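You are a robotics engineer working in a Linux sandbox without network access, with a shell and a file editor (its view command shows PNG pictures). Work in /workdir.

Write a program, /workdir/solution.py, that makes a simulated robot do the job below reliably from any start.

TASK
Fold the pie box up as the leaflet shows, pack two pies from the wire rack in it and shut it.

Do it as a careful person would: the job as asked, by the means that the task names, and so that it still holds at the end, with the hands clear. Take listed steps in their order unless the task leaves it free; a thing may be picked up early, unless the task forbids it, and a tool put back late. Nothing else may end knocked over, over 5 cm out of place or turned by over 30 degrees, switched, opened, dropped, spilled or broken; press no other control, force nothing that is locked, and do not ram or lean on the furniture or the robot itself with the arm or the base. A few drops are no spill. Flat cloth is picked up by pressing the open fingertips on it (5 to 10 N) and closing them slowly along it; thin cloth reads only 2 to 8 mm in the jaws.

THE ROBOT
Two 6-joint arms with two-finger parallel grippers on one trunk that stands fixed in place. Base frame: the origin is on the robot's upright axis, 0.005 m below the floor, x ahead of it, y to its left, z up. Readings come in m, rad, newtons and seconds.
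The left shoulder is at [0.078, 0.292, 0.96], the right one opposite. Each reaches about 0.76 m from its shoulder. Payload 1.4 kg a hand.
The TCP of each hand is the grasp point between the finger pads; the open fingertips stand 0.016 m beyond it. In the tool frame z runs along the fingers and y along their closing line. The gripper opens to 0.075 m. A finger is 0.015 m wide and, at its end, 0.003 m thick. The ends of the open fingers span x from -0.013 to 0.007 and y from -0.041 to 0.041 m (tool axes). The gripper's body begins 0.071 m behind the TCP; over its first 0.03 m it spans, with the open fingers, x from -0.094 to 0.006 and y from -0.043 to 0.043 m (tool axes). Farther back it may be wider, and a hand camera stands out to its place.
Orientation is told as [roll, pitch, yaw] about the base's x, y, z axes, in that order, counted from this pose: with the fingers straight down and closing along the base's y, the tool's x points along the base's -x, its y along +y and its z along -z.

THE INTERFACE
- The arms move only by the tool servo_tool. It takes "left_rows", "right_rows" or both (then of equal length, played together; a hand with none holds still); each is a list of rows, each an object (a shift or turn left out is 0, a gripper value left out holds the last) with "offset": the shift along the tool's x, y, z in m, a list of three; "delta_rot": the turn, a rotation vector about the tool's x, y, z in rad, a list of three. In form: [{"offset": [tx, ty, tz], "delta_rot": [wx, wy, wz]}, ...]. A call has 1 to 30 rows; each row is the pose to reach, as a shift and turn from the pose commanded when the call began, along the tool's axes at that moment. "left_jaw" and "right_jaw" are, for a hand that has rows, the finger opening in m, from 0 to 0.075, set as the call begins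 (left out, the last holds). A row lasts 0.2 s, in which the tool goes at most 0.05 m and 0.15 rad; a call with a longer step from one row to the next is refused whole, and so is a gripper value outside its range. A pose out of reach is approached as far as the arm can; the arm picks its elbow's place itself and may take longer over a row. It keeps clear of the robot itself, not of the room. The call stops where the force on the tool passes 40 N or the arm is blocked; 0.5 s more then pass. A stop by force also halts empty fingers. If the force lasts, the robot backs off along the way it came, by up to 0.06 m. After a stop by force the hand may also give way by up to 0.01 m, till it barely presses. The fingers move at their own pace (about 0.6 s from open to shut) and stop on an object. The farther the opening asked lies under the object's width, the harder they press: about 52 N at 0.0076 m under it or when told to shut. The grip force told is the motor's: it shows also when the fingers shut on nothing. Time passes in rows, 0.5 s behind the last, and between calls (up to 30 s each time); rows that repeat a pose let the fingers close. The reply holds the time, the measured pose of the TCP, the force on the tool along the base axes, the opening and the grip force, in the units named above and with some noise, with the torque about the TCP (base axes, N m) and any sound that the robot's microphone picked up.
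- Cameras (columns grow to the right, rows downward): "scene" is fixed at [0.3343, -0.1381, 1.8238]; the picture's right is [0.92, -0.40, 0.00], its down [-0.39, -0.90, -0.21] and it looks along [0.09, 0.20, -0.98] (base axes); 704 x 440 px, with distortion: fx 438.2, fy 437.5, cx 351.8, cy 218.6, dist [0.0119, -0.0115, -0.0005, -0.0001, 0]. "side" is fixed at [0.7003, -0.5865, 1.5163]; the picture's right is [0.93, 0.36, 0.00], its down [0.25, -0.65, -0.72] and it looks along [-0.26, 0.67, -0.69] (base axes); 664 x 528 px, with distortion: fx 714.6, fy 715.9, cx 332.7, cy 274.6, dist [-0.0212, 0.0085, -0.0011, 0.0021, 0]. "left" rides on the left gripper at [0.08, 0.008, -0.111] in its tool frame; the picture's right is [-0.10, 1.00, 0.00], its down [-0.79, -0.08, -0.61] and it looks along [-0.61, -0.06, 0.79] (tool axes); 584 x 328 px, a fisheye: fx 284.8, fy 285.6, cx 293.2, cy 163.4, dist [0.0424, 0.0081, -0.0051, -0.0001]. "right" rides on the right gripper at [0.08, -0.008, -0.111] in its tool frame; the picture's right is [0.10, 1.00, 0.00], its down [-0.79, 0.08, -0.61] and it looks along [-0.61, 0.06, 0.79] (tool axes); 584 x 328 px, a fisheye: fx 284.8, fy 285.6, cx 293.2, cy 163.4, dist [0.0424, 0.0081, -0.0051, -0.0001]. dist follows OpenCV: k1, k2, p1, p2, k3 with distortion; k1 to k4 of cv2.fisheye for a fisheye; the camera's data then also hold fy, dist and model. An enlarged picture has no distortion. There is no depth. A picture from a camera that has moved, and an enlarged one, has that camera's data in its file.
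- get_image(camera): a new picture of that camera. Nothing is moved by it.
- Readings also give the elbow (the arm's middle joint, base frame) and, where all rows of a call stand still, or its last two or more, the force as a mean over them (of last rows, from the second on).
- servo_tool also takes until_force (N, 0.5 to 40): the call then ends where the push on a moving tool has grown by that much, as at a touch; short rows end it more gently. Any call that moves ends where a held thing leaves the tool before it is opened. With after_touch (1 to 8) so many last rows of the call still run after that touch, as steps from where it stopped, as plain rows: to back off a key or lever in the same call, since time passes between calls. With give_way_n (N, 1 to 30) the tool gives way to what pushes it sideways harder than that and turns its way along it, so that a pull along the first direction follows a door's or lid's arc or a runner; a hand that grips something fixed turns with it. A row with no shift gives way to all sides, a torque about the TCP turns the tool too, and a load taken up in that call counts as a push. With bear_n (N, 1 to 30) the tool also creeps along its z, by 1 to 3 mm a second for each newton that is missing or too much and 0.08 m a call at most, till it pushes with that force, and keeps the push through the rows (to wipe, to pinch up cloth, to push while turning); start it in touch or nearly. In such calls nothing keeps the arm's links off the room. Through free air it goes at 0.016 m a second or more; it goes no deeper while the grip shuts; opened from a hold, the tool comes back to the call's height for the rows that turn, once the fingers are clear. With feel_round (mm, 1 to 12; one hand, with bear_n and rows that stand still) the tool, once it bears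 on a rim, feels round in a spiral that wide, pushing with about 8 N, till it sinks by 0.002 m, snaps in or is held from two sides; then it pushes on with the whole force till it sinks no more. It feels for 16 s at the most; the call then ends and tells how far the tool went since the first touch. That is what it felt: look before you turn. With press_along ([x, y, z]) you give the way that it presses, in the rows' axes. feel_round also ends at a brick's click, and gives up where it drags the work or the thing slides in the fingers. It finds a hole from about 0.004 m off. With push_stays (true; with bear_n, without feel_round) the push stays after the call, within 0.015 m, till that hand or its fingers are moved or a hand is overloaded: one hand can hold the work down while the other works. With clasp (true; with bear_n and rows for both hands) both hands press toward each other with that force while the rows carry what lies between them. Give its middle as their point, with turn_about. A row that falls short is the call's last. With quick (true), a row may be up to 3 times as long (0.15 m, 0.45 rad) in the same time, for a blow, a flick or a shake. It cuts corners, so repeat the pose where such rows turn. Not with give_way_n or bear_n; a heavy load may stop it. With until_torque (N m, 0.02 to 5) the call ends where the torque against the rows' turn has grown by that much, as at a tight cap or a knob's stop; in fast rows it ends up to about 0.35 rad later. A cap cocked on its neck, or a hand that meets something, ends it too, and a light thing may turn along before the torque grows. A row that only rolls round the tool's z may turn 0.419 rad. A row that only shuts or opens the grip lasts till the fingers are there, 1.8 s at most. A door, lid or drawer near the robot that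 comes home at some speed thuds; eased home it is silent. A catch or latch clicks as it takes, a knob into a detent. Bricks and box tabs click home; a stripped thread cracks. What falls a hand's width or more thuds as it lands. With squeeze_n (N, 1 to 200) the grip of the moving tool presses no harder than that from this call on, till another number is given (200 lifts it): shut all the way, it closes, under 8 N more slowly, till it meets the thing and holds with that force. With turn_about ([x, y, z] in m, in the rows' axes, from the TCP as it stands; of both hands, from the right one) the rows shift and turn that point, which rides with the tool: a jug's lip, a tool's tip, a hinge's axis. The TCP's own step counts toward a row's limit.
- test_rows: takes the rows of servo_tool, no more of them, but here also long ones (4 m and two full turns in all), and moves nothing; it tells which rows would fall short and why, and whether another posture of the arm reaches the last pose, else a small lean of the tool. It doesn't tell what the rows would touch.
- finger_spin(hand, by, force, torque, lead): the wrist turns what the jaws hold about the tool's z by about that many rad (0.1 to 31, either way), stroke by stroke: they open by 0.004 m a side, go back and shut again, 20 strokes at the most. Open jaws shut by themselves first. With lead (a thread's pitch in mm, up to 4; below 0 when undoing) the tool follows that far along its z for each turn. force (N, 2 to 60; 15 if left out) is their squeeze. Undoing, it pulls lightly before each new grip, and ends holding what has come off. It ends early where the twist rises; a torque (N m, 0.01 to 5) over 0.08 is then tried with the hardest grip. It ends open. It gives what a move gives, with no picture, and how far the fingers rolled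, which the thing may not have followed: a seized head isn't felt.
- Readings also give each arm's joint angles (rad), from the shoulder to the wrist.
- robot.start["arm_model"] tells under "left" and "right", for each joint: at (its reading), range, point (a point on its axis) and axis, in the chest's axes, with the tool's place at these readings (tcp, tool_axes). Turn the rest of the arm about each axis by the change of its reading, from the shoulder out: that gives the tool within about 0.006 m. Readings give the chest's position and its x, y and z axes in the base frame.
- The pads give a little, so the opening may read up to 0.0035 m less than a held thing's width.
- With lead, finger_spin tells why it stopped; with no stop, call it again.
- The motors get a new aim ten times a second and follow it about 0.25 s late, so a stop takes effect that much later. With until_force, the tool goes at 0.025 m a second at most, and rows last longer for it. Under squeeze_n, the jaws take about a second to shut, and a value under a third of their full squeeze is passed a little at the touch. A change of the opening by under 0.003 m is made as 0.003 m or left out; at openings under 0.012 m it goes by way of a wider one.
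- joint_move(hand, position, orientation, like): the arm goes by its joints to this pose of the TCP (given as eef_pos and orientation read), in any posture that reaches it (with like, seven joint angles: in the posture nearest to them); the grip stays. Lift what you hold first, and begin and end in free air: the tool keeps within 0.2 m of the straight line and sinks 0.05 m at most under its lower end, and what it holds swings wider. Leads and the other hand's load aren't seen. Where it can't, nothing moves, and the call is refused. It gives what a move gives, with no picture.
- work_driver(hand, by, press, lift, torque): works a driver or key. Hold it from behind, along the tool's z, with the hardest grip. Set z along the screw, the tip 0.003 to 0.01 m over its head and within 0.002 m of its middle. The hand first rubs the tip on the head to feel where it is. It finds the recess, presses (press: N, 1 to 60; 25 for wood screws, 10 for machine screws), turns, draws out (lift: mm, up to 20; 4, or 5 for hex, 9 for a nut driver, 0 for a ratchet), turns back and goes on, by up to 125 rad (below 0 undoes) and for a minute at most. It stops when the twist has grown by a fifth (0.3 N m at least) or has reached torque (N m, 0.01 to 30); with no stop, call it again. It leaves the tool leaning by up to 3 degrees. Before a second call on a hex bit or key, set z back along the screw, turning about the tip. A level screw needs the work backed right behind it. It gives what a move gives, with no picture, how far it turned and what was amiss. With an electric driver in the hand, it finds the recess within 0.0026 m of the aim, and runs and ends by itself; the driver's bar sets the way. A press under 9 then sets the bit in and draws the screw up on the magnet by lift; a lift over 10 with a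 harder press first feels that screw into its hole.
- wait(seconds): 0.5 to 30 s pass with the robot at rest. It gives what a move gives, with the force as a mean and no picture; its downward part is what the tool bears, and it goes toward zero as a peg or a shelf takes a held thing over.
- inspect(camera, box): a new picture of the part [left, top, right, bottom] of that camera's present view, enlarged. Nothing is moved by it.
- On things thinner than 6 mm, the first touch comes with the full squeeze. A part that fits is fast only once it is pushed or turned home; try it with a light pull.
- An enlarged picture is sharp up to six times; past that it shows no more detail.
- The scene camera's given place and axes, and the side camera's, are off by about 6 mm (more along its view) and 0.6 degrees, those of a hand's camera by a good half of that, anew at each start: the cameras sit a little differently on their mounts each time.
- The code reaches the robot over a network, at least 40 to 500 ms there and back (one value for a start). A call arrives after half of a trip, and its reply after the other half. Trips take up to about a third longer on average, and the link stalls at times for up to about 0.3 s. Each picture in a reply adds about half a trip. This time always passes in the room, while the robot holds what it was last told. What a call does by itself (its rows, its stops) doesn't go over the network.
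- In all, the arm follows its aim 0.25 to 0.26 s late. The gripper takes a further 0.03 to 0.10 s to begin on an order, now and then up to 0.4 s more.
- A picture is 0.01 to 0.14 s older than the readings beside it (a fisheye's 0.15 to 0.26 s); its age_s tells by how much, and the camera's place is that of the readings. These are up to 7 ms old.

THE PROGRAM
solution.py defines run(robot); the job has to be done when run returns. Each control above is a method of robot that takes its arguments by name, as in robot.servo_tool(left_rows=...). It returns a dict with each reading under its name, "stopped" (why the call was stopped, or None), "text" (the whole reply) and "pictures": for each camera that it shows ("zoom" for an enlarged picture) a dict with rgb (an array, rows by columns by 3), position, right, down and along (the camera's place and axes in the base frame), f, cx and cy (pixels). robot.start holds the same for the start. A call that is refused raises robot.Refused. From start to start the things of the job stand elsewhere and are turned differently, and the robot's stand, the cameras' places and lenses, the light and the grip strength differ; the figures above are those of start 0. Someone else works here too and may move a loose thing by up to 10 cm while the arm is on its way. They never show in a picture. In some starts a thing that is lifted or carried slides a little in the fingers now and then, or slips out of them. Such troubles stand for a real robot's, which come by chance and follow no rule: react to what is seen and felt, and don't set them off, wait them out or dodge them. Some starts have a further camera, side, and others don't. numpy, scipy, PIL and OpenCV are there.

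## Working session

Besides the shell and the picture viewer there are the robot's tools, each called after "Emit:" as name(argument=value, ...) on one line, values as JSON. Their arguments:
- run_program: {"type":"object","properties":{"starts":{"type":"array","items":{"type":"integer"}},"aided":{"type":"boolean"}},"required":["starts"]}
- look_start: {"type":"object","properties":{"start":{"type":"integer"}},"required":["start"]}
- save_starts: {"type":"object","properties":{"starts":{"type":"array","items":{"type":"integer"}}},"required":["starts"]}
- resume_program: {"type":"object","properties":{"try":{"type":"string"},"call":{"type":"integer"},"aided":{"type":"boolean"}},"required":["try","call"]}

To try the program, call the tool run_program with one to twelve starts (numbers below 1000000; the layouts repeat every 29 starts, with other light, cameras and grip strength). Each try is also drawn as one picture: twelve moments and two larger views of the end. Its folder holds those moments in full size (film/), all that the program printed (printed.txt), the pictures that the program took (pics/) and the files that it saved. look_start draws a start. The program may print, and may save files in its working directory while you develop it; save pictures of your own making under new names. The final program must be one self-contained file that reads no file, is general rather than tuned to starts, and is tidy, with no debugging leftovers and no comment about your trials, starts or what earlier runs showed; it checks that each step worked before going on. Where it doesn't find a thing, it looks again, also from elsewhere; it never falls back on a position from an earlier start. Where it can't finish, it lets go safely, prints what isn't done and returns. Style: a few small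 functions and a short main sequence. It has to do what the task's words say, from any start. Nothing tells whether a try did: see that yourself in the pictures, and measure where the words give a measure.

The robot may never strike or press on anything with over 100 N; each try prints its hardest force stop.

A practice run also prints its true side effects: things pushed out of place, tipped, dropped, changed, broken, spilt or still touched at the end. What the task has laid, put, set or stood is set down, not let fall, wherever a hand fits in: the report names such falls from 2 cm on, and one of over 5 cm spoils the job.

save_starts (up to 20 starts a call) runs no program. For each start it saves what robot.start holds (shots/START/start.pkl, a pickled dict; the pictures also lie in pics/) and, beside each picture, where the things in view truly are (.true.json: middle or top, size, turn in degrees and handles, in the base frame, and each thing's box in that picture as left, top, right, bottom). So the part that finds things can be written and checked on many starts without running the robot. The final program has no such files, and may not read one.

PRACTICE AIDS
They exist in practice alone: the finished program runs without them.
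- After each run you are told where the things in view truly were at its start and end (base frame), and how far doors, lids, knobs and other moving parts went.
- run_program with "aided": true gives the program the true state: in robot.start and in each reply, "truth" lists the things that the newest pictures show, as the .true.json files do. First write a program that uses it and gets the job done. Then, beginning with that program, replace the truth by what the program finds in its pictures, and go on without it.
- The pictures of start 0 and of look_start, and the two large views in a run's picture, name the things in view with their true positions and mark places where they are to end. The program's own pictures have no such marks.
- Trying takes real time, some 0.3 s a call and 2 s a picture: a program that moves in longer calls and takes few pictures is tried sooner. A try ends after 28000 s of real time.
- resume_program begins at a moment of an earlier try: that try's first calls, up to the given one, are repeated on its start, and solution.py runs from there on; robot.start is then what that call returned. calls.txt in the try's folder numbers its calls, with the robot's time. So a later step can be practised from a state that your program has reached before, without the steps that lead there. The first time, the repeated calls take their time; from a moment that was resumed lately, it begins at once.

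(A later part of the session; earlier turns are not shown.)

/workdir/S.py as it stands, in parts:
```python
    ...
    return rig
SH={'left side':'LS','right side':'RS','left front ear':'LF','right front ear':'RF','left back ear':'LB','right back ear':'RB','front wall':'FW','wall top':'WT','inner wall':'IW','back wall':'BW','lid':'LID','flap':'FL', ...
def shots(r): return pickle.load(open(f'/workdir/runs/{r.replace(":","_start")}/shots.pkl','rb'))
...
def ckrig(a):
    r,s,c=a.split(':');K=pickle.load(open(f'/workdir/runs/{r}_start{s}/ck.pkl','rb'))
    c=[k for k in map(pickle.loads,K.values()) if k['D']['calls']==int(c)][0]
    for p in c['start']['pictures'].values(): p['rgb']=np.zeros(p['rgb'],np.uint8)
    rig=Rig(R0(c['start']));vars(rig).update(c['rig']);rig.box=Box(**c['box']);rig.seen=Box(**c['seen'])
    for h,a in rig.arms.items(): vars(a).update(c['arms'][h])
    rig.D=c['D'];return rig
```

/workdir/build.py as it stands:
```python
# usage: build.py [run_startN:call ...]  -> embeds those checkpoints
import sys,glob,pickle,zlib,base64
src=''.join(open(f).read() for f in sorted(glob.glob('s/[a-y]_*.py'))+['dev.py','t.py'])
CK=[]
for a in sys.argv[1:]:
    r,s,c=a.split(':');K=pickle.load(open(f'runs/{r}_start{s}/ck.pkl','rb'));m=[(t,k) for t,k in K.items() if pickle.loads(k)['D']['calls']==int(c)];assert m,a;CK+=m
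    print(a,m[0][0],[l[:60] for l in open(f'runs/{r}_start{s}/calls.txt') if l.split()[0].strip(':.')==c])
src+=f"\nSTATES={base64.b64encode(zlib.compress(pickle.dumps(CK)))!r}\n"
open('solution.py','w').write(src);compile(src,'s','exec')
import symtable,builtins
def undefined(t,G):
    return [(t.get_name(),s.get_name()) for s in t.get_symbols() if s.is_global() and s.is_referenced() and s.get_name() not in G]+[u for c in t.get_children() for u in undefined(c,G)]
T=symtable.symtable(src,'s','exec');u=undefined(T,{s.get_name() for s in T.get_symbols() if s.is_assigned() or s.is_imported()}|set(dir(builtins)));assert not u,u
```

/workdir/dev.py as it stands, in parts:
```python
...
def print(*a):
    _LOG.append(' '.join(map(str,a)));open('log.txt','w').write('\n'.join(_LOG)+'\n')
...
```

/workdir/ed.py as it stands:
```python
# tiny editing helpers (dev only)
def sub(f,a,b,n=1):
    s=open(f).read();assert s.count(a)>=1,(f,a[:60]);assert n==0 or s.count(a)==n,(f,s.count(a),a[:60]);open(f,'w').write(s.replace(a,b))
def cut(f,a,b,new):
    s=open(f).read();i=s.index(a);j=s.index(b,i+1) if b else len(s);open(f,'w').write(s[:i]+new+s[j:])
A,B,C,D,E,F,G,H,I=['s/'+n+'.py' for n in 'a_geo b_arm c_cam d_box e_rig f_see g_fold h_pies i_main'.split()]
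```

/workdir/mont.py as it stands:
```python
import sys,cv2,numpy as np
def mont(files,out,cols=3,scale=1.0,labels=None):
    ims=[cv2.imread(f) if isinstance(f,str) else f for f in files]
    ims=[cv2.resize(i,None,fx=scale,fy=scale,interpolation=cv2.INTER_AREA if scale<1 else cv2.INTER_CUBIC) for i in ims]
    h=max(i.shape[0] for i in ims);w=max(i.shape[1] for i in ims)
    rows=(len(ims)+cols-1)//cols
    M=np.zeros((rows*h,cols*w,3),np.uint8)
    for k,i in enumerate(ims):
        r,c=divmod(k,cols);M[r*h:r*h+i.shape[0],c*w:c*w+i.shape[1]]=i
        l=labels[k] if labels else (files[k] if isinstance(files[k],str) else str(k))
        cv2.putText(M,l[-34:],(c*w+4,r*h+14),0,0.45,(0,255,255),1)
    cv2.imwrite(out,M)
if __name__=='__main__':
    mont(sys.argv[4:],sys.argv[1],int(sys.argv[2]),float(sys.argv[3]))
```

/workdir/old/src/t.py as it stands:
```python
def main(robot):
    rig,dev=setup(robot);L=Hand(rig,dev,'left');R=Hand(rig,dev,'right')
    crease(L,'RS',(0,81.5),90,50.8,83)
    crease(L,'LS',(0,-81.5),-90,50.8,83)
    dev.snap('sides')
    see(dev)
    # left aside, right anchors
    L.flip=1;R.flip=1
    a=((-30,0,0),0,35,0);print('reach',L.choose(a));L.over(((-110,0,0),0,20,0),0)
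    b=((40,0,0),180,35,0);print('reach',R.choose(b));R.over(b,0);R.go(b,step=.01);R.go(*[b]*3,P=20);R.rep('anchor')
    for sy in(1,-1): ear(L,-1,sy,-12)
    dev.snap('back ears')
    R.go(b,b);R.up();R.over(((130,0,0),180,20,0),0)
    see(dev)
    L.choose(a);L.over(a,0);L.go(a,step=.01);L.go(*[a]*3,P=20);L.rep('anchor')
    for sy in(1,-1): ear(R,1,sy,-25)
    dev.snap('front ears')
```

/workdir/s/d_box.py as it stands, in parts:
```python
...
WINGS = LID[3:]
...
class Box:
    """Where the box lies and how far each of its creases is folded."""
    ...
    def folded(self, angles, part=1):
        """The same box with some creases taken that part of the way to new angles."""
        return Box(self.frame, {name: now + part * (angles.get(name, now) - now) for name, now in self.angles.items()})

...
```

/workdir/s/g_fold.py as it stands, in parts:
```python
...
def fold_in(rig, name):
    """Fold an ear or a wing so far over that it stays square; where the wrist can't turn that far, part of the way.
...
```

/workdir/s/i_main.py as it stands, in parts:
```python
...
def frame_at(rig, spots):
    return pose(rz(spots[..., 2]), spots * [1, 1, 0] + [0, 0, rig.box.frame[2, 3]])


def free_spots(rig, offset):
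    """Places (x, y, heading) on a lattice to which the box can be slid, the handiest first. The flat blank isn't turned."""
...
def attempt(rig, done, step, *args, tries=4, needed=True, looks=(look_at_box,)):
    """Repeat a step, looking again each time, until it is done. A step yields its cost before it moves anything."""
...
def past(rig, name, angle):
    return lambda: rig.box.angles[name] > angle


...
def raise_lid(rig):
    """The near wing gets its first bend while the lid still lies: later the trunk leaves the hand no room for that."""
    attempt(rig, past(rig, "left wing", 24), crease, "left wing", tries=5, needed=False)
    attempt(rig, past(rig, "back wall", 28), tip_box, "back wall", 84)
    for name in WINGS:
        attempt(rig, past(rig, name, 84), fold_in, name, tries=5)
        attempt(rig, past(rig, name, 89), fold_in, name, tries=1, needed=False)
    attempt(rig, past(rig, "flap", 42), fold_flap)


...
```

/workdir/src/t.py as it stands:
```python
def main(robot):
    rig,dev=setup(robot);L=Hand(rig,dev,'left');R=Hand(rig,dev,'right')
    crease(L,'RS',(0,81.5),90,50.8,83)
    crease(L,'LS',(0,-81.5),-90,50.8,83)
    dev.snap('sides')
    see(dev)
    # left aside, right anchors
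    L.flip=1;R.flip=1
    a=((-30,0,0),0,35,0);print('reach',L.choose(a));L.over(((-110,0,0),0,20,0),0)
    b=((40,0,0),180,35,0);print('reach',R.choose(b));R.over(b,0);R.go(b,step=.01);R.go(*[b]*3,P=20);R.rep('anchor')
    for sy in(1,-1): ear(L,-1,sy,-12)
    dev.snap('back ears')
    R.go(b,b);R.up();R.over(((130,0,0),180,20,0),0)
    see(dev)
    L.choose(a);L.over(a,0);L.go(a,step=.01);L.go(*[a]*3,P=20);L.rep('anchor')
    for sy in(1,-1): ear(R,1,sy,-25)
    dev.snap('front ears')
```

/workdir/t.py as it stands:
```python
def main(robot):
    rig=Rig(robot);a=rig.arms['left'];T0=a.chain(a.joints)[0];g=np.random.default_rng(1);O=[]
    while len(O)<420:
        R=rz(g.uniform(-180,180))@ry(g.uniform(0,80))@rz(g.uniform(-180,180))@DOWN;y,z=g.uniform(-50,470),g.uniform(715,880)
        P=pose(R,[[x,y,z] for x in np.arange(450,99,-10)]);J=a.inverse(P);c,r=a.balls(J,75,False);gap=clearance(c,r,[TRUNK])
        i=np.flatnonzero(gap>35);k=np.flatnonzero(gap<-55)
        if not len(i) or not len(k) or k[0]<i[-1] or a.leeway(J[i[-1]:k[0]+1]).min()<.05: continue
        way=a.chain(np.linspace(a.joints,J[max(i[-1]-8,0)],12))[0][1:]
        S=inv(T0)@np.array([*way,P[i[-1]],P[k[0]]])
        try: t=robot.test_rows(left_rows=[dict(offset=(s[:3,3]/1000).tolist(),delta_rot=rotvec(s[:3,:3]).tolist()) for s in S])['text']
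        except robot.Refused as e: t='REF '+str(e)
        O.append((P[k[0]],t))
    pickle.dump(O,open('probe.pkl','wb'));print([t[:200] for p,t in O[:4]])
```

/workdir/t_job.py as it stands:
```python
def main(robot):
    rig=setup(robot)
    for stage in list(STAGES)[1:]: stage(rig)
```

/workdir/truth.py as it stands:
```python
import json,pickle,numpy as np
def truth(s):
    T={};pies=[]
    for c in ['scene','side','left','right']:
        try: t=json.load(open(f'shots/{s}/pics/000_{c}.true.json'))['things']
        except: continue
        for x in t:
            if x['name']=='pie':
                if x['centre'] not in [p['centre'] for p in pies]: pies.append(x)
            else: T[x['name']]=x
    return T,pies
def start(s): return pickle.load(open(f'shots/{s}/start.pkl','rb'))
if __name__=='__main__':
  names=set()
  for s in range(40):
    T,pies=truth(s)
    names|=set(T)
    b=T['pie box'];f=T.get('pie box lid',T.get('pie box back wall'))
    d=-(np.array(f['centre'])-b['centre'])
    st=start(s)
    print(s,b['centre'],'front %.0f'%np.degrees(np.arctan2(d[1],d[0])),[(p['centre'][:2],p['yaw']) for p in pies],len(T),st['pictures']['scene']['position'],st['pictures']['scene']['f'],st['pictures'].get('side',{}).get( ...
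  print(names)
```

```bash
cd /workdir && cat > e1.py <<'E'
from ed import *
sub(I,'''    """The near wing gets its first bend while the lid still lies: later the trunk leaves the hand no room for that."""
    attempt(rig, past(rig, "left wing", 24), crease, "left wing", tries=5, needed=False)
''','''    """The wings' creases are broken in while the lid still lies: later the hands have no room for that."""
    for name in WINGS:
        attempt(rig, past(rig, name, 24), crease, name, tries=5, needed=False)
''')
E
python3 e1.py; timeout 560 python3 dry.py "[17,20,25,28]"
```

```text
17 t52 br7: creaLW1.4,[385,110,-85] creaRW-1.0,[385,110,-85] creaRW0.9,[385,110,-85] tip_BW1.3,[385,110,-85] foldRW1.7,[385,110,-73] foldRW1.0,[385,110,-61] fold1.5,[385,150,-85] pack0.2,[385,150,-85] pack-0.6,[385,150,-85] shut-0.9,[385,150,-85]
20 t96 br8: foldRFE1.9,[360,190,-85] foldRFE0.4,[360,190,-85] foldLBE-0.8,[360,190,-85] foldRBE-0.5,[360,190,-85] tip_FW-0.9,[360,190,-85] pres-1.5,[360,190,-85] creaLW1.4,[385,150,-85] creaLW0.6,[385,150,-85] creaRW-1.4,[385,150,-85] creaRW-1.2,[385,150,-85] tip_BW0.0,[385,150,-85] foldLW0.4,[385,150,-85] foldLW-1.0,[385,150,-85] foldRW0.9,[385,150,-85] foldRW1.5,[385,110,-73] foldRW0.7,[435,150,-49] fold1.5,[385,150,-73] pack-0.7,[385,150,-73] pack-1.1,[385,150,-73] shut-0.8,[385,150,-73]
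25 t116 br56: foldLFE1.1,[385,150,-85] foldRFE0.3,[385,150,-85] foldRFE0.5,[385,150,-85] foldLBE-1.0,[385,150,-85] foldRBE-0.5,[385,150,-85] tip_FW-1.4,[385,150,-85] tip_BW2.1,[435,110,-85] foldLW-0.7,[435,110,-85] foldRW1.5,[435,110,-85] foldRW1.2,[435,110,-73] foldRW0.7,[435,110,-61] fold1.3,[385,150,-73] pull-0.8,[385,150,-73]{0.63[r,0.63,,[-45.,0.,2.5],72,0,0,40]} pack-0.4,[385,150,-73] pack1.5,[385,190,-97] retu-1.5,[385,190,-97]{0.00[r,0,,[-12.,0.,2.5],72,0,0,46]} shut-0.4,[385,190,-97]
28 t91 br-13: creaLW1.2,[410,150,-85] creaRW-1.4,[410,150,-85] creaRW-1.2,[410,150,-85] tip_BW0.9,[410,150,-85] foldLW0.3,[410,150,-85] foldLW-1.0,[410,150,-85] foldRW1.7,[410,150,-73] foldRW0.2,[410,150,-73] foldRW1.2,[385,110,-61] fold1.6,[385,150,-85] pull-1.4,[385,150,-85]{-0.20[r,-0.2,,[-84.,0.,2.5],72,0,0,20]} pack0.1,[385,150,-85] pack-1.0,[385,150,-85] shut-0.9,[385,150,-85]
```

```bash
cd /workdir && cat > x.py <<'E'
import S
from S import *
from multiprocessing import Pool
def one(a):
    rig=ckrig(a);box=rig.box.folded({'left wing':90,'right wing':36});rig.box=box;R=[];w=[]
    S.rep=lambda t='',*a,**k:w.append(t)
    for spot in free_spots(rig,0)[:110]:
        rig.box=Box(frame_at(rig,spot),box.angles)
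        try: c=next(fold_in(rig,'right wing'));R.append((round(c,1),spot.astype(int).tolist(),re.sub(r"np\.\w+|[ '()]",'',w[-1])[9:36]))
        except S.Trouble: pass
    return len(R),R[:5],sorted(R)[:6]
for r in Pool(2).imap(one,['075:17:617','075:0:723']): print(r,flush=True)
E
python3 x.py | sed 's/np.float64//g'
```

```text
(72, [((2.3), [385, 150, -73], 'l,2.17,105,34,8,70,1,45.0,r'), ((2.0), [385, 110, -73], 'l,1.85,135,34,8,60,1,45.0,r'), ((3.2), [410, 150, -73], 'l,3.07,105,34,8,70,1,45.0,r'), ((2.6), [385, 190, -73], 'l,2.43,105,34,8,60,1,45.0,r'), ((5.9), [360, 110, -85], 'l,5.8,105,34,8,60,1,45.0,r,')], [((0.8), [410, 30, -61], 'l,0.72,135,34,8,90,1,0.0,r,'), ((0.9), [385, 30, -61], 'l,0.8,135,34,8,90,1,0.0,r,0'), ((0.9), [385, 70, -61], 'l,0.85,135,34,8,80,1,0.0,r,'), ((0.9), [410, 70, -61], 'l,0.83,135,34,8,80,1,0.0,r,'), ((1.0), [335, 30, -73], 'l,0.94,135,34,8,80,1,0.0,r,'), ((1.0), [435, 70, -61], 'l,0.88,135,34,8,90,1,0.0,r,')])
(56, [((3.1), [385, 110, -85], 'l,3.04,105,34,8,60,1,45.0,r'), ((9.9), [410, 110, -85], 'l,9.8,105,34,8,60,1,45.0,r,'), ((2.9), [385, 150, -73], 'l,2.78,105,34,8,60,1,45.0,r'), ((7.5), [410, 150, -73], 'l,7.4,105,34,8,60,1,45.0,r,'), ((1.8), [410, 110, -73], 'l,1.68,135,34,8,60,1,45.0,r')], [((0.8), [460, 110, -49], 'l,0.72,135,34,8,90,1,0.0,r,'), ((0.9), [435, 70, -61], 'l,0.8,156,34,8,75,1,25.0,r,'), ((1.0), [435, 110, -49], 'l,0.91,135,34,8,90,1,0.0,r,'), ((1.1), [410, 70, -61], 'l,1.03,135,34,8,80,1,25.0,r'), ((1.1), [435, 150, -49], 'l,0.9,135,34,8,80,1,0.0,r,0'), ((1.3), [460, 150, -49], 'l,1.08,135,34,8,80,1,25.0,r')])
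```

```bash
cd /workdir && sed -i "s/'right wing':36/'right wing':76/; s/\[:110\]/[:130]/" x.py && python3 x.py | sed 's/np.float64//g'
```

```text
(16, [((5.2), [385, 70, -73], 'l,5.04,156,34,8,60,1,0.0,r,'), ((4.6), [410, 70, -73], 'l,4.46,156,34,8,60,1,0.0,r,'), ((2.4), [410, 70, -61], 'l,2.28,156,34,8,75,1,0.0,r,'), ((4.2), [435, 70, -73], 'l,4.06,156,34,8,60,1,25.0,r'), ((1.8), [385, 30, -73], 'l,1.75,156,34,8,70,1,0.0,r,')], [((0.3), [410, -10, -73], 'l,0.26,156,34,8,70,1,0.0,r,'), ((0.4), [385, -10, -73], 'l,0.28,156,34,8,75,1,0.0,r,'), ((0.5), [435, 70, -61], 'l,0.43,156,34,8,75,1,0.0,r,'), ((1.7), [410, 30, -61], 'l,1.61,156,34,8,80,1,0.0,r,'), ((1.8), [385, 30, -73], 'l,1.75,156,34,8,70,1,0.0,r,'), ((1.8), [410, 30, -73], 'l,1.7,156,34,8,70,1,0.0,r,0')])
(16, [((3.5), [410, 70, -73], 'l,3.4,156,34,8,60,1,0.0,r,0'), ((3.2), [435, 70, -73], 'l,3.06,156,34,8,60,1,0.0,r,'), ((6.7), [435, 150, -61], 'l,6.54,156,34,8,60,1,0.0,r,'), ((5.4), [435, 110, -61], 'l,5.22,156,34,8,60,1,0.0,r,'), ((3.5), [410, 70, -61], 'l,3.43,156,34,8,75,1,0.0,r,')], [((0.5), [435, 70, -61], 'l,0.43,156,34,8,75,1,0.0,r,'), ((0.6), [485, 110, -49], 'l,0.42,156,34,8,80,1,0.0,r,'), ((0.6), [485, 150, -49], 'l,0.37,156,34,8,75,1,0.0,r,'), ((1.0), [510, 110, -61], 'l,0.73,156,34,8,70,1,25.0,r'), ((1.1), [485, 110, -61], 'l,0.89,156,34,8,70,1,25.0,r'), ((1.5), [460, 110, -61], 'l,1.36,156,34,8,70,1,0.0,r,')])
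```

```bash
cd /workdir && cp t_job.py t.py && python3 build.py && cp -r s old/s_078
```

```text
(no output)
```

Emit:
run_program(starts=[2,4,9,16,17,19,20,22,23,25,27,28], aided=true)

```text
start 2: the program ran to its end; ended at 2540 s after 1195 calls; force stops 0; side effects: bx pie2 broken; bx rack was pushed out of place; picture: runs/078_start2/film.png
truly, at the start (base frame, m): pie box middle [0.491, 0.314, 0.726], turned 47.0 degrees; pie middle [0.712, 0.156, 0.753], turned -70.0 degrees; pie box inside top [0.489, 0.315, 0.728], turned 47.0 degrees; pie middle [0.746, 0.075, 0.754], turned -63.0 degrees; pie box left back ear middle [0.349, 0.301, 0.726], turned to 0.0 degrees (shut 90.0, open 0.0); pie box left lid wing middle [0.288, 0.372, 0.726], turned to 0.0 degrees (shut 90.0, open 0.0); pie box left side middle [0.417, 0.236, 0.726], turned to 0.0 degrees (shut 90.0, open 0.0); pie box back wall middle [0.422, 0.379, 0.726], turned to -0.0 degrees (shut 90.0, open 0.0); pie box lid middle [0.356, 0.44, 0.726], turned to 0.0 degrees (shut 90.0, open 0.0); pie box left front ear middle [0.487, 0.171, 0.726], turned to -0.0 degrees (shut 90.0, open 0.0); pie box lid flap middle [0.295, 0.499, 0.726], turned to 0.0 degrees (shut 90.0, open 0.0); pie box front wall middle [0.56, 0.249, 0.726], turned to -0.0 degrees (shut 90.0, open 0.0); pie box right back ear middle [0.495, 0.457, 0.726], turned to 0.0 degrees (shut 90.0, open 0.0); pie box right lid wing middle [0.42, 0.513, 0.726], turned to 0.0 degrees (shut 90.0, open 0.0); pie box wall top middle [0.581, 0.23, 0.726], turned to -0.0 degrees (shut 90.0, open 0.0); pie box right side middle [0.564, 0.392, 0.726], turned to -0.0 degrees (shut 90.0, open 0.0)
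truly, at the end (base frame, m): pie box middle [0.408, 0.148, 0.726], turned 5.0 degrees; pie middle [0.575, 0.323, 0.739], turned -106.0 degrees; pie box inside top [0.407, 0.149, 0.728], turned 5.0 degrees; pie middle [0.441, 0.16, 0.739], turned -174.0 degrees; pie box lid flap middle [0.387, 0.382, 0.822], turned to 56.2 degrees (shut 90.0, open 0.0); pie box left lid wing middle [0.316, 0.309, 0.793], turned to 91.0 degrees (shut 90.0, open 0.0); pie box lid middle [0.392, 0.321, 0.775], turned to -0.6 degrees (shut 90.0, open 0.0); pie box right lid wing middle [0.47, 0.322, 0.793], turned to 89.1 degrees (shut 90.0, open 0.0); teal t-shirt middle [-0.065, 0.637, 0.748], its own corners (two of the hem, then the upper outer ends) [[-0.1, 0.553, 0.727], [-0.011, 0.577, 0.74], [0.039, 0.633, 0.736], [-0.168, 0.667, 0.726]], the middle of its top edge [0.023, 0.706, 0.739], 24% lying open; pie box left back ear middle [0.349, 0.208, 0.752], turned to 90.3 degrees (shut 90.0, open 0.0); pie box back wall middle [0.399, 0.24, 0.737], turned to 25.1 degrees (shut 90.0, open 0.0); pie box right back ear middle [0.455, 0.218, 0.752], turned to 90.1 degrees (shut 90.0, open 0.0); pie box left side middle [0.326, 0.14, 0.752], turned to 89.2 degrees (shut 90.0, open 0.0)
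truly, parts that move: pie box left back ear turns from 90 (shut) to 0 (open) degrees: 0 at the start, -52.1 to 159.7 on the way, 90.3 at the end; pie box left lid wing turns from 90 (shut) to 0 (open) degrees: 0 at the start, 0 to 152.8 on the way, 91 at the end; pie box left side turns from 90 (shut) to 0 (open) degrees: 0 at the start, 0 to 152.8 on the way, 89.2 at the end; pie box back wall turns from 90 (shut) to 0 (open) degrees: -0 at the start, -1.1 to 77.9 on the way, 25.1 at the end; pie box lid turns from 90 (shut) to 0 (open) degrees: 0 at the start, -4.2 to 3.3 on the way, -0.6 at the end; pie box left front ear turns from 90 (shut) to 0 (open) degrees: -0 at the start, -52.1 to 159.1 on the way, 89.6 at the end; pie box lid flap turns from 90 (shut) to 0 (open) degrees: 0 at the start, -14.2 to 101.6 on the way, 56.2 at the end; pie box front wall turns from 90 (shut) to 0 (open) degrees: -0 at the start, -3.4 to 90.6 on the way, 89.4 at the end

start 4: the program ran to its end; ended at 2705 s after 1169 calls; force stops 0; side effects: none; picture: runs/078_start4/film.png
truly, at the start (base frame, m): pie box middle [0.486, 0.115, 0.727], turned -17.0 degrees; pie middle [0.455, -0.137, 0.753], turned -20.0 degrees; pie box inside top [0.486, 0.117, 0.729], turned -17.0 degrees; pie middle [0.374, -0.101, 0.753], turned -27.0 degrees; pie box left side middle [0.384, 0.148, 0.727], turned to 0.0 degrees (shut 90.0, open 0.0); pie box left back ear middle [0.412, 0.237, 0.727], turned to 0.0 degrees (shut 90.0, open 0.0); pie box left front ear middle [0.355, 0.057, 0.727], turned to -0.0 degrees (shut 90.0, open 0.0); pie box back wall middle [0.514, 0.206, 0.727], turned to -0.0 degrees (shut 90.0, open 0.0); pie box front wall middle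 [0.457, 0.025, 0.727], turned to -0.0 degrees (shut 90.0, open 0.0); pie box left lid wing middle [0.45, 0.323, 0.727], turned to 0.0 degrees (shut 90.0, open 0.0); wire rack middle [0.414, -0.119, 0.733], turned -114.0 degrees; pie box wall top middle [0.449, -0.003, 0.727], turned to -0.0 degrees (shut 90.0, open 0.0); pie box inner wall middle [0.44, -0.03, 0.727], turned to -0.0 degrees (shut 90.0, open 0.0); pie box lid middle [0.541, 0.291, 0.727], turned to -0.0 degrees (shut 90.0, open 0.0); pie box right side middle [0.588, 0.083, 0.727], turned to -0.0 degrees (shut 90.0, open 0.0); pie box right back ear middle [0.616, 0.173, 0.727], turned to 0.0 degrees (shut 90.0, open 0.0)
truly, at the end (base frame, m): pie box middle [0.386, 0.13, 0.727], turned 1.0 degrees; pie middle [0.418, 0.139, 0.742], turned 1.0 degrees; pie box inside top [0.386, 0.132, 0.729], turned 1.0 degrees; pie middle [0.354, 0.134, 0.742], turned 0.0 degrees; napkin middle [0.461, -0.434, 0.747], its own corners [[0.409, -0.457, 0.728], [0.475, -0.524, 0.732], [0.521, -0.487, 0.73], [0.459, -0.306, 0.728]], 28% lying open; pie box left back ear middle [0.332, 0.196, 0.753], turned to 89.4 degrees (shut 90.0, open 0.0); pie box back wall middle [0.385, 0.201, 0.753], turned to 86.7 degrees (shut 90.0, open 0.0); pie box left lid wing middle [0.31, 0.132, 0.771], turned to 90.4 degrees (shut 90.0, open 0.0); wire rack middle [0.415, -0.119, 0.733], turned -114.0 degrees; pie box right back ear middle [0.439, 0.197, 0.753], turned to 89.4 degrees (shut 90.0, open 0.0); pie box lid middle [0.386, 0.139, 0.789], turned to 83.6 degrees (shut 90.0, open 0.0); pie box left side middle [0.305, 0.129, 0.753], turned to 89.4 degrees (shut 90.0, open 0.0)
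truly, parts that move: pie box left side turns from 90 (shut) to 0 (open) degrees: 0 at the start, 0 to 146.5 on the way, 89.4 at the end; pie box left back ear turns from 90 (shut) to 0 (open) degrees: 0 at the start, -27.9 to 159.5 on the way, 89.4 at the end; pie box left front ear turns from 90 (shut) to 0 (open) degrees: -0 at the start, -27.9 to 159.3 on the way, 89.6 at the end; pie box back wall turns from 90 (shut) to 0 (open) degrees: -0 at the start, -2.5 to 90.5 on the way, 86.7 at the end; pie box front wall turns from 90 (shut) to 0 (open) degrees: -0 at the start, -1.7 to 90.6 on the way, 89.4 at the end; pie box left lid wing turns from 90 (shut) to 0 (open) degrees: 0 at the start, 0 to 152.6 on the way, 90.4 at the end; pie box wall top turns from 90 (shut) to 0 (open) degrees: -0 at the start, -0.1 to 98.3 on the way, 91.2 at the end; pie box inner wall turns from 90 (shut) to 0 (open) degrees: -0 at the start, -0 to 107.8 on the way, 88 at the end

start 9: the program ran to its end; ended at 2518 s after 1154 calls; force stops 0; side effects: none; picture: runs/078_start9/film.png
truly, at the start (base frame, m): pie box middle [0.359, 0.168, 0.723], turned -9.0 degrees; pie middle [0.426, -0.134, 0.749], turned 151.0 degrees; pie box inside top [0.359, 0.17, 0.725], turned -9.0 degrees; pie middle [0.5, -0.182, 0.75], turned 144.0 degrees; napkin middle [0.305, -0.401, 0.743], its own corners [[0.251, -0.421, 0.724], [0.313, -0.492, 0.728], [0.362, -0.458, 0.726], [0.311, -0.274, 0.725]], 28% lying open; pie box left front ear middle [0.238, 0.092, 0.723], turned to -0.0 degrees (shut 90.0, open 0.0); pie box front wall middle [0.344, 0.075, 0.723], turned to -0.0 degrees (shut 90.0, open 0.0); pie box left side middle [0.253, 0.185, 0.723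], turned to 0.0 degrees (shut 90.0, open 0.0); pie box wall top middle [0.339, 0.046, 0.723], turned to -0.0 degrees (shut 90.0, open 0.0); pie box inner wall middle [0.335, 0.018, 0.723], turned to -0.0 degrees (shut 90.0, open 0.0); pie box left back ear middle [0.269, 0.278, 0.723], turned to 0.0 degrees (shut 90.0, open 0.0); pie box right front ear middle [0.45, 0.057, 0.723], turned to -0.0 degrees (shut 90.0, open 0.0); pie box back wall middle [0.374, 0.262, 0.723], turned to -0.0 degrees (shut 90.0, open 0.0); pie box right side middle [0.465, 0.151, 0.723], turned to -0.0 degrees (shut 90.0, open 0.0); wooden saucer middle [0.396, -0.723, 0.732], turned -95.0 degrees; pie box right back ear middle [0.48, 0.244, 0.723], turned to 0.0 degrees (shut 90.0, open 0.0)
truly, at the end (base frame, m): pie box middle [0.4, 0.015, 0.723], turned 15.0 degrees; pie box inside top [0.399, 0.016, 0.725], turned 15.0 degrees; pie middle [0.368, 0.01, 0.739], turned -166.0 degrees; napkin middle [0.305, -0.401, 0.743], its own corners [[0.251, -0.421, 0.724], [0.313, -0.492, 0.728], [0.362, -0.458, 0.726], [0.311, -0.274, 0.725]], 28% lying open; wooden saucer middle [0.396, -0.723, 0.732], turned -95.0 degrees; green teacup middle [0.386, -0.827, 0.753], turned -95.0 degrees; wire rack middle [0.462, -0.158, 0.729], turned 57.0 degrees
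truly, parts that move: pie box left front ear turns from 90 (shut) to 0 (open) degrees: -0 at the start, -27.6 to 159.9 on the way, 89.6 at the end; pie box front wall turns from 90 (shut) to 0 (open) degrees: -0 at the start, -0.7 to 90.7 on the way, 89.4 at the end; pie box left side turns from 90 (shut) to 0 (open) degrees: 0 at the start, 0 to 146.1 on the way, 89.4 at the end; pie box wall top turns from 90 (shut) to 0 (open) degrees: -0 at the start, -0.2 to 98.4 on the way, 89.1 at the end; pie box inner wall turns from 90 (shut) to 0 (open) degrees: -0 at the start, -0 to 107.7 on the way, 90.1 at the end; pie box left back ear turns from 90 (shut) to 0 (open) degrees: 0 at the start, -27.6 to 159.5 on the way, 89.5 at the end; pie box right front ear turns from 90 (shut) to 0 (open) degrees: -0 at the start, -22.6 to 159.7 on the way, 89.6 at the end; pie box back wall turns from 90 (shut) to 0 (open) degrees: -0 at the start, -1.7 to 90.5 on the way, 87.6 at the end

start 16: the program ran to its end; ended at 2425 s after 1067 calls; force stops 0; side effects: bx pie2 broken; picture: runs/078_start16/film.png
truly, at the start (base frame, m): pie box middle [0.488, 0.158, 0.73], turned 37.0 degrees; pie middle [0.744, 0.079, 0.757], turned 80.0 degrees; pie box inside top [0.487, 0.159, 0.732], turned 37.0 degrees; pie middle [0.722, -0.006, 0.757], turned 73.0 degrees; pie box left lid wing middle [0.299, 0.25, 0.73], turned to 0.0 degrees (shut 90.0, open 0.0); pie box left back ear middle [0.346, 0.169, 0.73], turned to 0.0 degrees (shut 90.0, open 0.0); pie box lid middle [0.377, 0.305, 0.73], turned to -0.0 degrees (shut 90.0, open 0.0); pie box back wall middle [0.431, 0.234, 0.73], turned to -0.0 degrees (shut 90.0, open 0.0); pie box lid flap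 middle [0.326, 0.373, 0.73], turned to 0.0 degrees (shut 90.0, open 0.0); pie box left side middle [0.403, 0.094, 0.73], turned to 0.0 degrees (shut 90.0, open 0.0); pie box right lid wing middle [0.452, 0.366, 0.73], turned to 0.0 degrees (shut 90.0, open 0.0); pie box left front ear middle [0.46, 0.018, 0.73], turned to -0.0 degrees (shut 90.0, open 0.0); pie box right back ear middle [0.517, 0.298, 0.73], turned to 0.0 degrees (shut 90.0, open 0.0); pie box right side middle [0.574, 0.223, 0.73], turned to -0.0 degrees (shut 90.0, open 0.0); pie box front wall middle [0.545, 0.082, 0.73], turned to -0.0 degrees (shut 90.0, open 0.0); pie box wall top middle [0.563, 0.059, 0.73], turned to -0.0 degrees (shut 90.0, open 0.0)
truly, at the end (base frame, m): pie box middle [0.375, 0.15, 0.73], turned 1.0 degrees; pie middle [0.408, 0.157, 0.746], turned 1.0 degrees; pie box inside top [0.375, 0.151, 0.732], turned 1.0 degrees; pie middle [0.344, 0.157, 0.744], turned 2.0 degrees; teal t-shirt middle [0.035, 0.649, 0.752], its own corners (two of the hem, then the upper outer ends) [[-0.012, 0.571, 0.731], [0.079, 0.582, 0.744], [0.136, 0.63, 0.74], [-0.063, 0.693, 0.73]], the middle of its top edge [0.132, 0.705, 0.743], 24% lying open; pie box left back ear middle [0.321, 0.214, 0.756], turned to 89.6 degrees (shut 90.0, open 0.0); pie box back wall middle [0.374, 0.219, 0.756], turned to 89.5 degrees (shut 90.0, open 0.0); pie box right back ear middle [0.427, 0.217, 0.756], turned to 89.6 degrees (shut 90.0, open 0.0); pie box left lid wing middle [0.298, 0.151, 0.76], turned to 90.0 degrees (shut 90.0, open 0.0); pie box left side middle [0.294, 0.148, 0.756], turned to 89.5 degrees (shut 90.0, open 0.0); pie box lid middle [0.375, 0.155, 0.779], turned to 92.9 degrees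 (shut 90.0, open 0.0)
truly, parts that move: pie box left lid wing turns from 90 (shut) to 0 (open) degrees: 0 at the start, 0 to 151.8 on the way, 90 at the end; pie box left back ear turns from 90 (shut) to 0 (open) degrees: 0 at the start, -27.9 to 159.3 on the way, 89.6 at the end; pie box lid turns from 90 (shut) to 0 (open) degrees: -0 at the start, -3.2 to 92.9 on the way, 92.9 at the end; pie box back wall turns from 90 (shut) to 0 (open) degrees: -0 at the start, -1.9 to 90.5 on the way, 89.5 at the end; pie box lid flap turns from 90 (shut) to 0 (open) degrees: 0 at the start, -10.6 to 110.1 on the way, 87.2 at the end; pie box left side turns from 90 (shut) to 0 (open) degrees: 0 at the start, 0 to 146.5 on the way, 89.5 at the end; pie box right lid wing turns from 90 (shut) to 0 (open) degrees: 0 at the start, 0 to 154.1 on the way, 89.7 at the end; pie box left front ear turns from 90 (shut) to 0 (open) degrees: -0 at the start, -27.9 to 159.1 on the way, 89.6 at the end

start 17: the program ran to its end; ended at 2391 s after 1120 calls; force stops 0; side effects: bx pie2 broken; picture: runs/078_start17/film.png
truly, at the start (base frame, m): pie box middle [0.397, 0.125, 0.732], turned 18.0 degrees; pie middle [0.574, -0.165, 0.759], turned -180.0 degrees; pie box inside top [0.397, 0.126, 0.734], turned 18.0 degrees; pie middle [0.486, -0.17, 0.758], turned -173.0 degrees; napkin middle [0.472, -0.472, 0.752], its own corners [[0.424, -0.504, 0.733], [0.5, -0.559, 0.737], [0.54, -0.515, 0.735], [0.448, -0.347, 0.734]], 28% lying open; pie box left side middle [0.295, 0.092, 0.732], turned to 0.0 degrees (shut 90.0, open 0.0); pie box left back ear middle [0.267, 0.182, 0.732], turned to 0.0 degrees (shut 90.0, open 0.0); pie box left front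 ear middle [0.324, 0.002, 0.732], turned to -0.0 degrees (shut 90.0, open 0.0); pie box back wall middle [0.369, 0.215, 0.732], turned to -0.0 degrees (shut 90.0, open 0.0); pie box front wall middle [0.426, 0.034, 0.732], turned to -0.0 degrees (shut 90.0, open 0.0); pie box wall top middle [0.435, 0.007, 0.732], turned to -0.0 degrees (shut 90.0, open 0.0); pie box left lid wing middle [0.249, 0.274, 0.732], turned to 0.0 degrees (shut 90.0, open 0.0); pie box inner wall middle [0.443, -0.02, 0.732], turned to -0.0 degrees (shut 90.0, open 0.0); pie box lid middle [0.342, 0.3, 0.732], turned to 0.0 degrees (shut 90.0, open 0.0); pie box right side middle [0.499, 0.157, 0.732], turned to -0.0 degrees (shut 90.0, open 0.0); pie box right back ear middle [0.471, 0.247, 0.732], turned to 0.0 degrees (shut 90.0, open 0.0)
truly, at the end (base frame, m): pie box middle [0.436, 0.016, 0.732], turned 19.0 degrees; pie middle [0.464, 0.028, 0.745], turned -160.0 degrees; pie box inside top [0.436, 0.018, 0.734], turned 19.0 degrees; pie middle [0.402, 0.011, 0.748], turned -160.0 degrees; napkin middle [0.472, -0.472, 0.752], its own corners [[0.424, -0.504, 0.733], [0.5, -0.559, 0.737], [0.54, -0.515, 0.735], [0.448, -0.347, 0.734]], 28% lying open; teal t-shirt middle [0.323, 0.735, 0.754], its own corners (two of the hem, then the upper outer ends) [[0.238, 0.703, 0.733], [0.315, 0.654, 0.746], [0.39, 0.655, 0.742], [0.274, 0.83, 0.732]], the middle of its top edge [0.433, 0.717, 0.745], 24% lying open; wire rack middle [0.491, -0.17, 0.738], turned 93.0 degrees
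truly, parts that move: pie box left side turns from 90 (shut) to 0 (open) degrees: 0 at the start, 0 to 144.7 on the way, 89.5 at the end; pie box left back ear turns from 90 (shut) to 0 (open) degrees: 0 at the start, -23.8 to 159.8 on the way, 89.4 at the end; pie box left front ear turns from 90 (shut) to 0 (open) degrees: -0 at the start, -23.8 to 159.6 on the way, 89.6 at the end; pie box back wall turns from 90 (shut) to 0 (open) degrees: -0 at the start, -2.4 to 90.5 on the way, 86.7 at the end; pie box front wall turns from 90 (shut) to 0 (open) degrees: -0 at the start, -1.1 to 90.9 on the way, 89.4 at the end; pie box wall top turns from 90 (shut) to 0 (open) degrees: -0 at the start, -0.2 to 98.4 on the way, 91.7 at the end; pie box left lid wing turns from 90 (shut) to 0 (open) degrees: 0 at the start, 0 to 154.6 on the way, 89.9 at the end; pie box inner wall turns from 90 (shut) to 0 (open) degrees: -0 at the start, -0.1 to 106.4 on the way, 87.5 at the end

start 19: the program ran to its end; ended at 2506 s after 1121 calls; force stops 0; side effects: none; picture: runs/078_start19/film.png
truly, at the start (base frame, m): pie box middle [0.328, 0.138, 0.734], turned 10.0 degrees; pie middle [0.432, -0.056, 0.761], turned -66.0 degrees; pie box inside top [0.327, 0.14, 0.735], turned 10.0 degrees; pie middle [0.471, -0.135, 0.762], turned -59.0 degrees; pie box back wall middle [0.311, 0.232, 0.734], turned to -0.0 degrees (shut 90.0, open 0.0); pie box left side middle [0.222, 0.12, 0.734], turned to 0.0 degrees (shut 90.0, open 0.0); pie box left back ear middle [0.206, 0.213, 0.734], turned to 0.0 degrees (shut 90.0, open 0.0); pie box front wall middle [0.344, 0.045, 0.734], turned to -0.0 degrees (shut 90.0, open 0.0); pie box right side middle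 [0.433, 0.157, 0.734], turned to -0.0 degrees (shut 90.0, open 0.0); pie box left front ear middle [0.239, 0.026, 0.734], turned to -0.0 degrees (shut 90.0, open 0.0); pie box right back ear middle [0.417, 0.25, 0.734], turned to 0.0 degrees (shut 90.0, open 0.0); pie box wall top middle [0.349, 0.017, 0.734], turned to -0.0 degrees (shut 90.0, open 0.0); pie box lid middle [0.296, 0.32, 0.734], turned to -0.0 degrees (shut 90.0, open 0.0); pie box left lid wing middle [0.201, 0.306, 0.734], turned to 0.0 degrees (shut 90.0, open 0.0); pie box right front ear middle [0.449, 0.063, 0.734], turned to -0.0 degrees (shut 90.0, open 0.0); pie box inner wall middle [0.354, -0.011, 0.734], turned to -0.0 degrees (shut 90.0, open 0.0)
truly, at the end (base frame, m): pie box middle [0.466, 0.093, 0.734], turned 27.0 degrees; pie middle [0.493, 0.113, 0.749], turned 28.0 degrees; pie box inside top [0.466, 0.094, 0.735], turned 27.0 degrees; pie middle [0.433, 0.085, 0.749], turned -152.0 degrees; teal t-shirt middle [0.036, 0.783, 0.756], its own corners (two of the hem, then the upper outer ends) [[-0.026, 0.717, 0.734], [0.065, 0.707, 0.748], [0.131, 0.741, 0.743], [-0.049, 0.847, 0.734]], the middle of its top edge [0.143, 0.815, 0.747], 24% lying open
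truly, parts that move: pie box back wall turns from 90 (shut) to 0 (open) degrees: -0 at the start, -3.8 to 90.5 on the way, 87.5 at the end; pie box left side turns from 90 (shut) to 0 (open) degrees: 0 at the start, 0 to 148 on the way, 89.4 at the end; pie box left back ear turns from 90 (shut) to 0 (open) degrees: 0 at the start, -33 to 160 on the way, 89.6 at the end; pie box front wall turns from 90 (shut) to 0 (open) degrees: -0 at the start, -1.1 to 90.6 on the way, 89.4 at the end; pie box right side turns from 90 (shut) to 0 (open) degrees: -0 at the start, -0 to 149.5 on the way, 89.2 at the end; pie box left front ear turns from 90 (shut) to 0 (open) degrees: -0 at the start, -33.1 to 159.6 on the way, 89.6 at the end; pie box right back ear turns from 90 (shut) to 0 (open) degrees: 0 at the start, -32.1 to 160 on the way, 89.6 at the end; pie box wall top turns from 90 (shut) to 0 (open) degrees: -0 at the start, -0.1 to 97.8 on the way, 89.5 at the end

start 20: the program ran to its end; ended at 2620 s after 1169 calls; force stops 1, the hardest at 56 N; side effects: none; picture: runs/078_start20/film.png
truly, at the start (base frame, m): pie box middle [0.444, 0.188, 0.728], turned -23.0 degrees; pie middle [0.373, -0.067, 0.754], turned 104.0 degrees; pie box inside top [0.445, 0.19, 0.73], turned -23.0 degrees; pie middle [0.387, -0.153, 0.755], turned 97.0 degrees; pie box left side middle [0.345, 0.23, 0.728], turned to 0.0 degrees (shut 90.0, open 0.0); pie box left front ear middle [0.309, 0.142, 0.728], turned to -0.0 degrees (shut 90.0, open 0.0); wire rack middle [0.38, -0.11, 0.734], turned 10.0 degrees; pie box left back ear middle [0.382, 0.317, 0.728], turned to 0.0 degrees (shut 90.0, open 0.0); pie box front wall middle [0.407, 0.101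, 0.728], turned to -0.0 degrees (shut 90.0, open 0.0); pie box wall top middle [0.396, 0.074, 0.728], turned to -0.0 degrees (shut 90.0, open 0.0); pie box back wall middle [0.481, 0.276, 0.728], turned to -0.0 degrees (shut 90.0, open 0.0); pie box inner wall middle [0.385, 0.048, 0.728], turned to -0.0 degrees (shut 90.0, open 0.0); pie box right side middle [0.543, 0.147, 0.728], turned to -0.0 degrees (shut 90.0, open 0.0); pie box left lid wing middle [0.428, 0.398, 0.728], turned to 0.0 degrees (shut 90.0, open 0.0); pie box right front ear middle [0.506, 0.059, 0.728], turned to -0.0 degrees (shut 90.0, open 0.0); pie box lid middle [0.516, 0.358, 0.728], turned to -0.0 degrees (shut 90.0, open 0.0)
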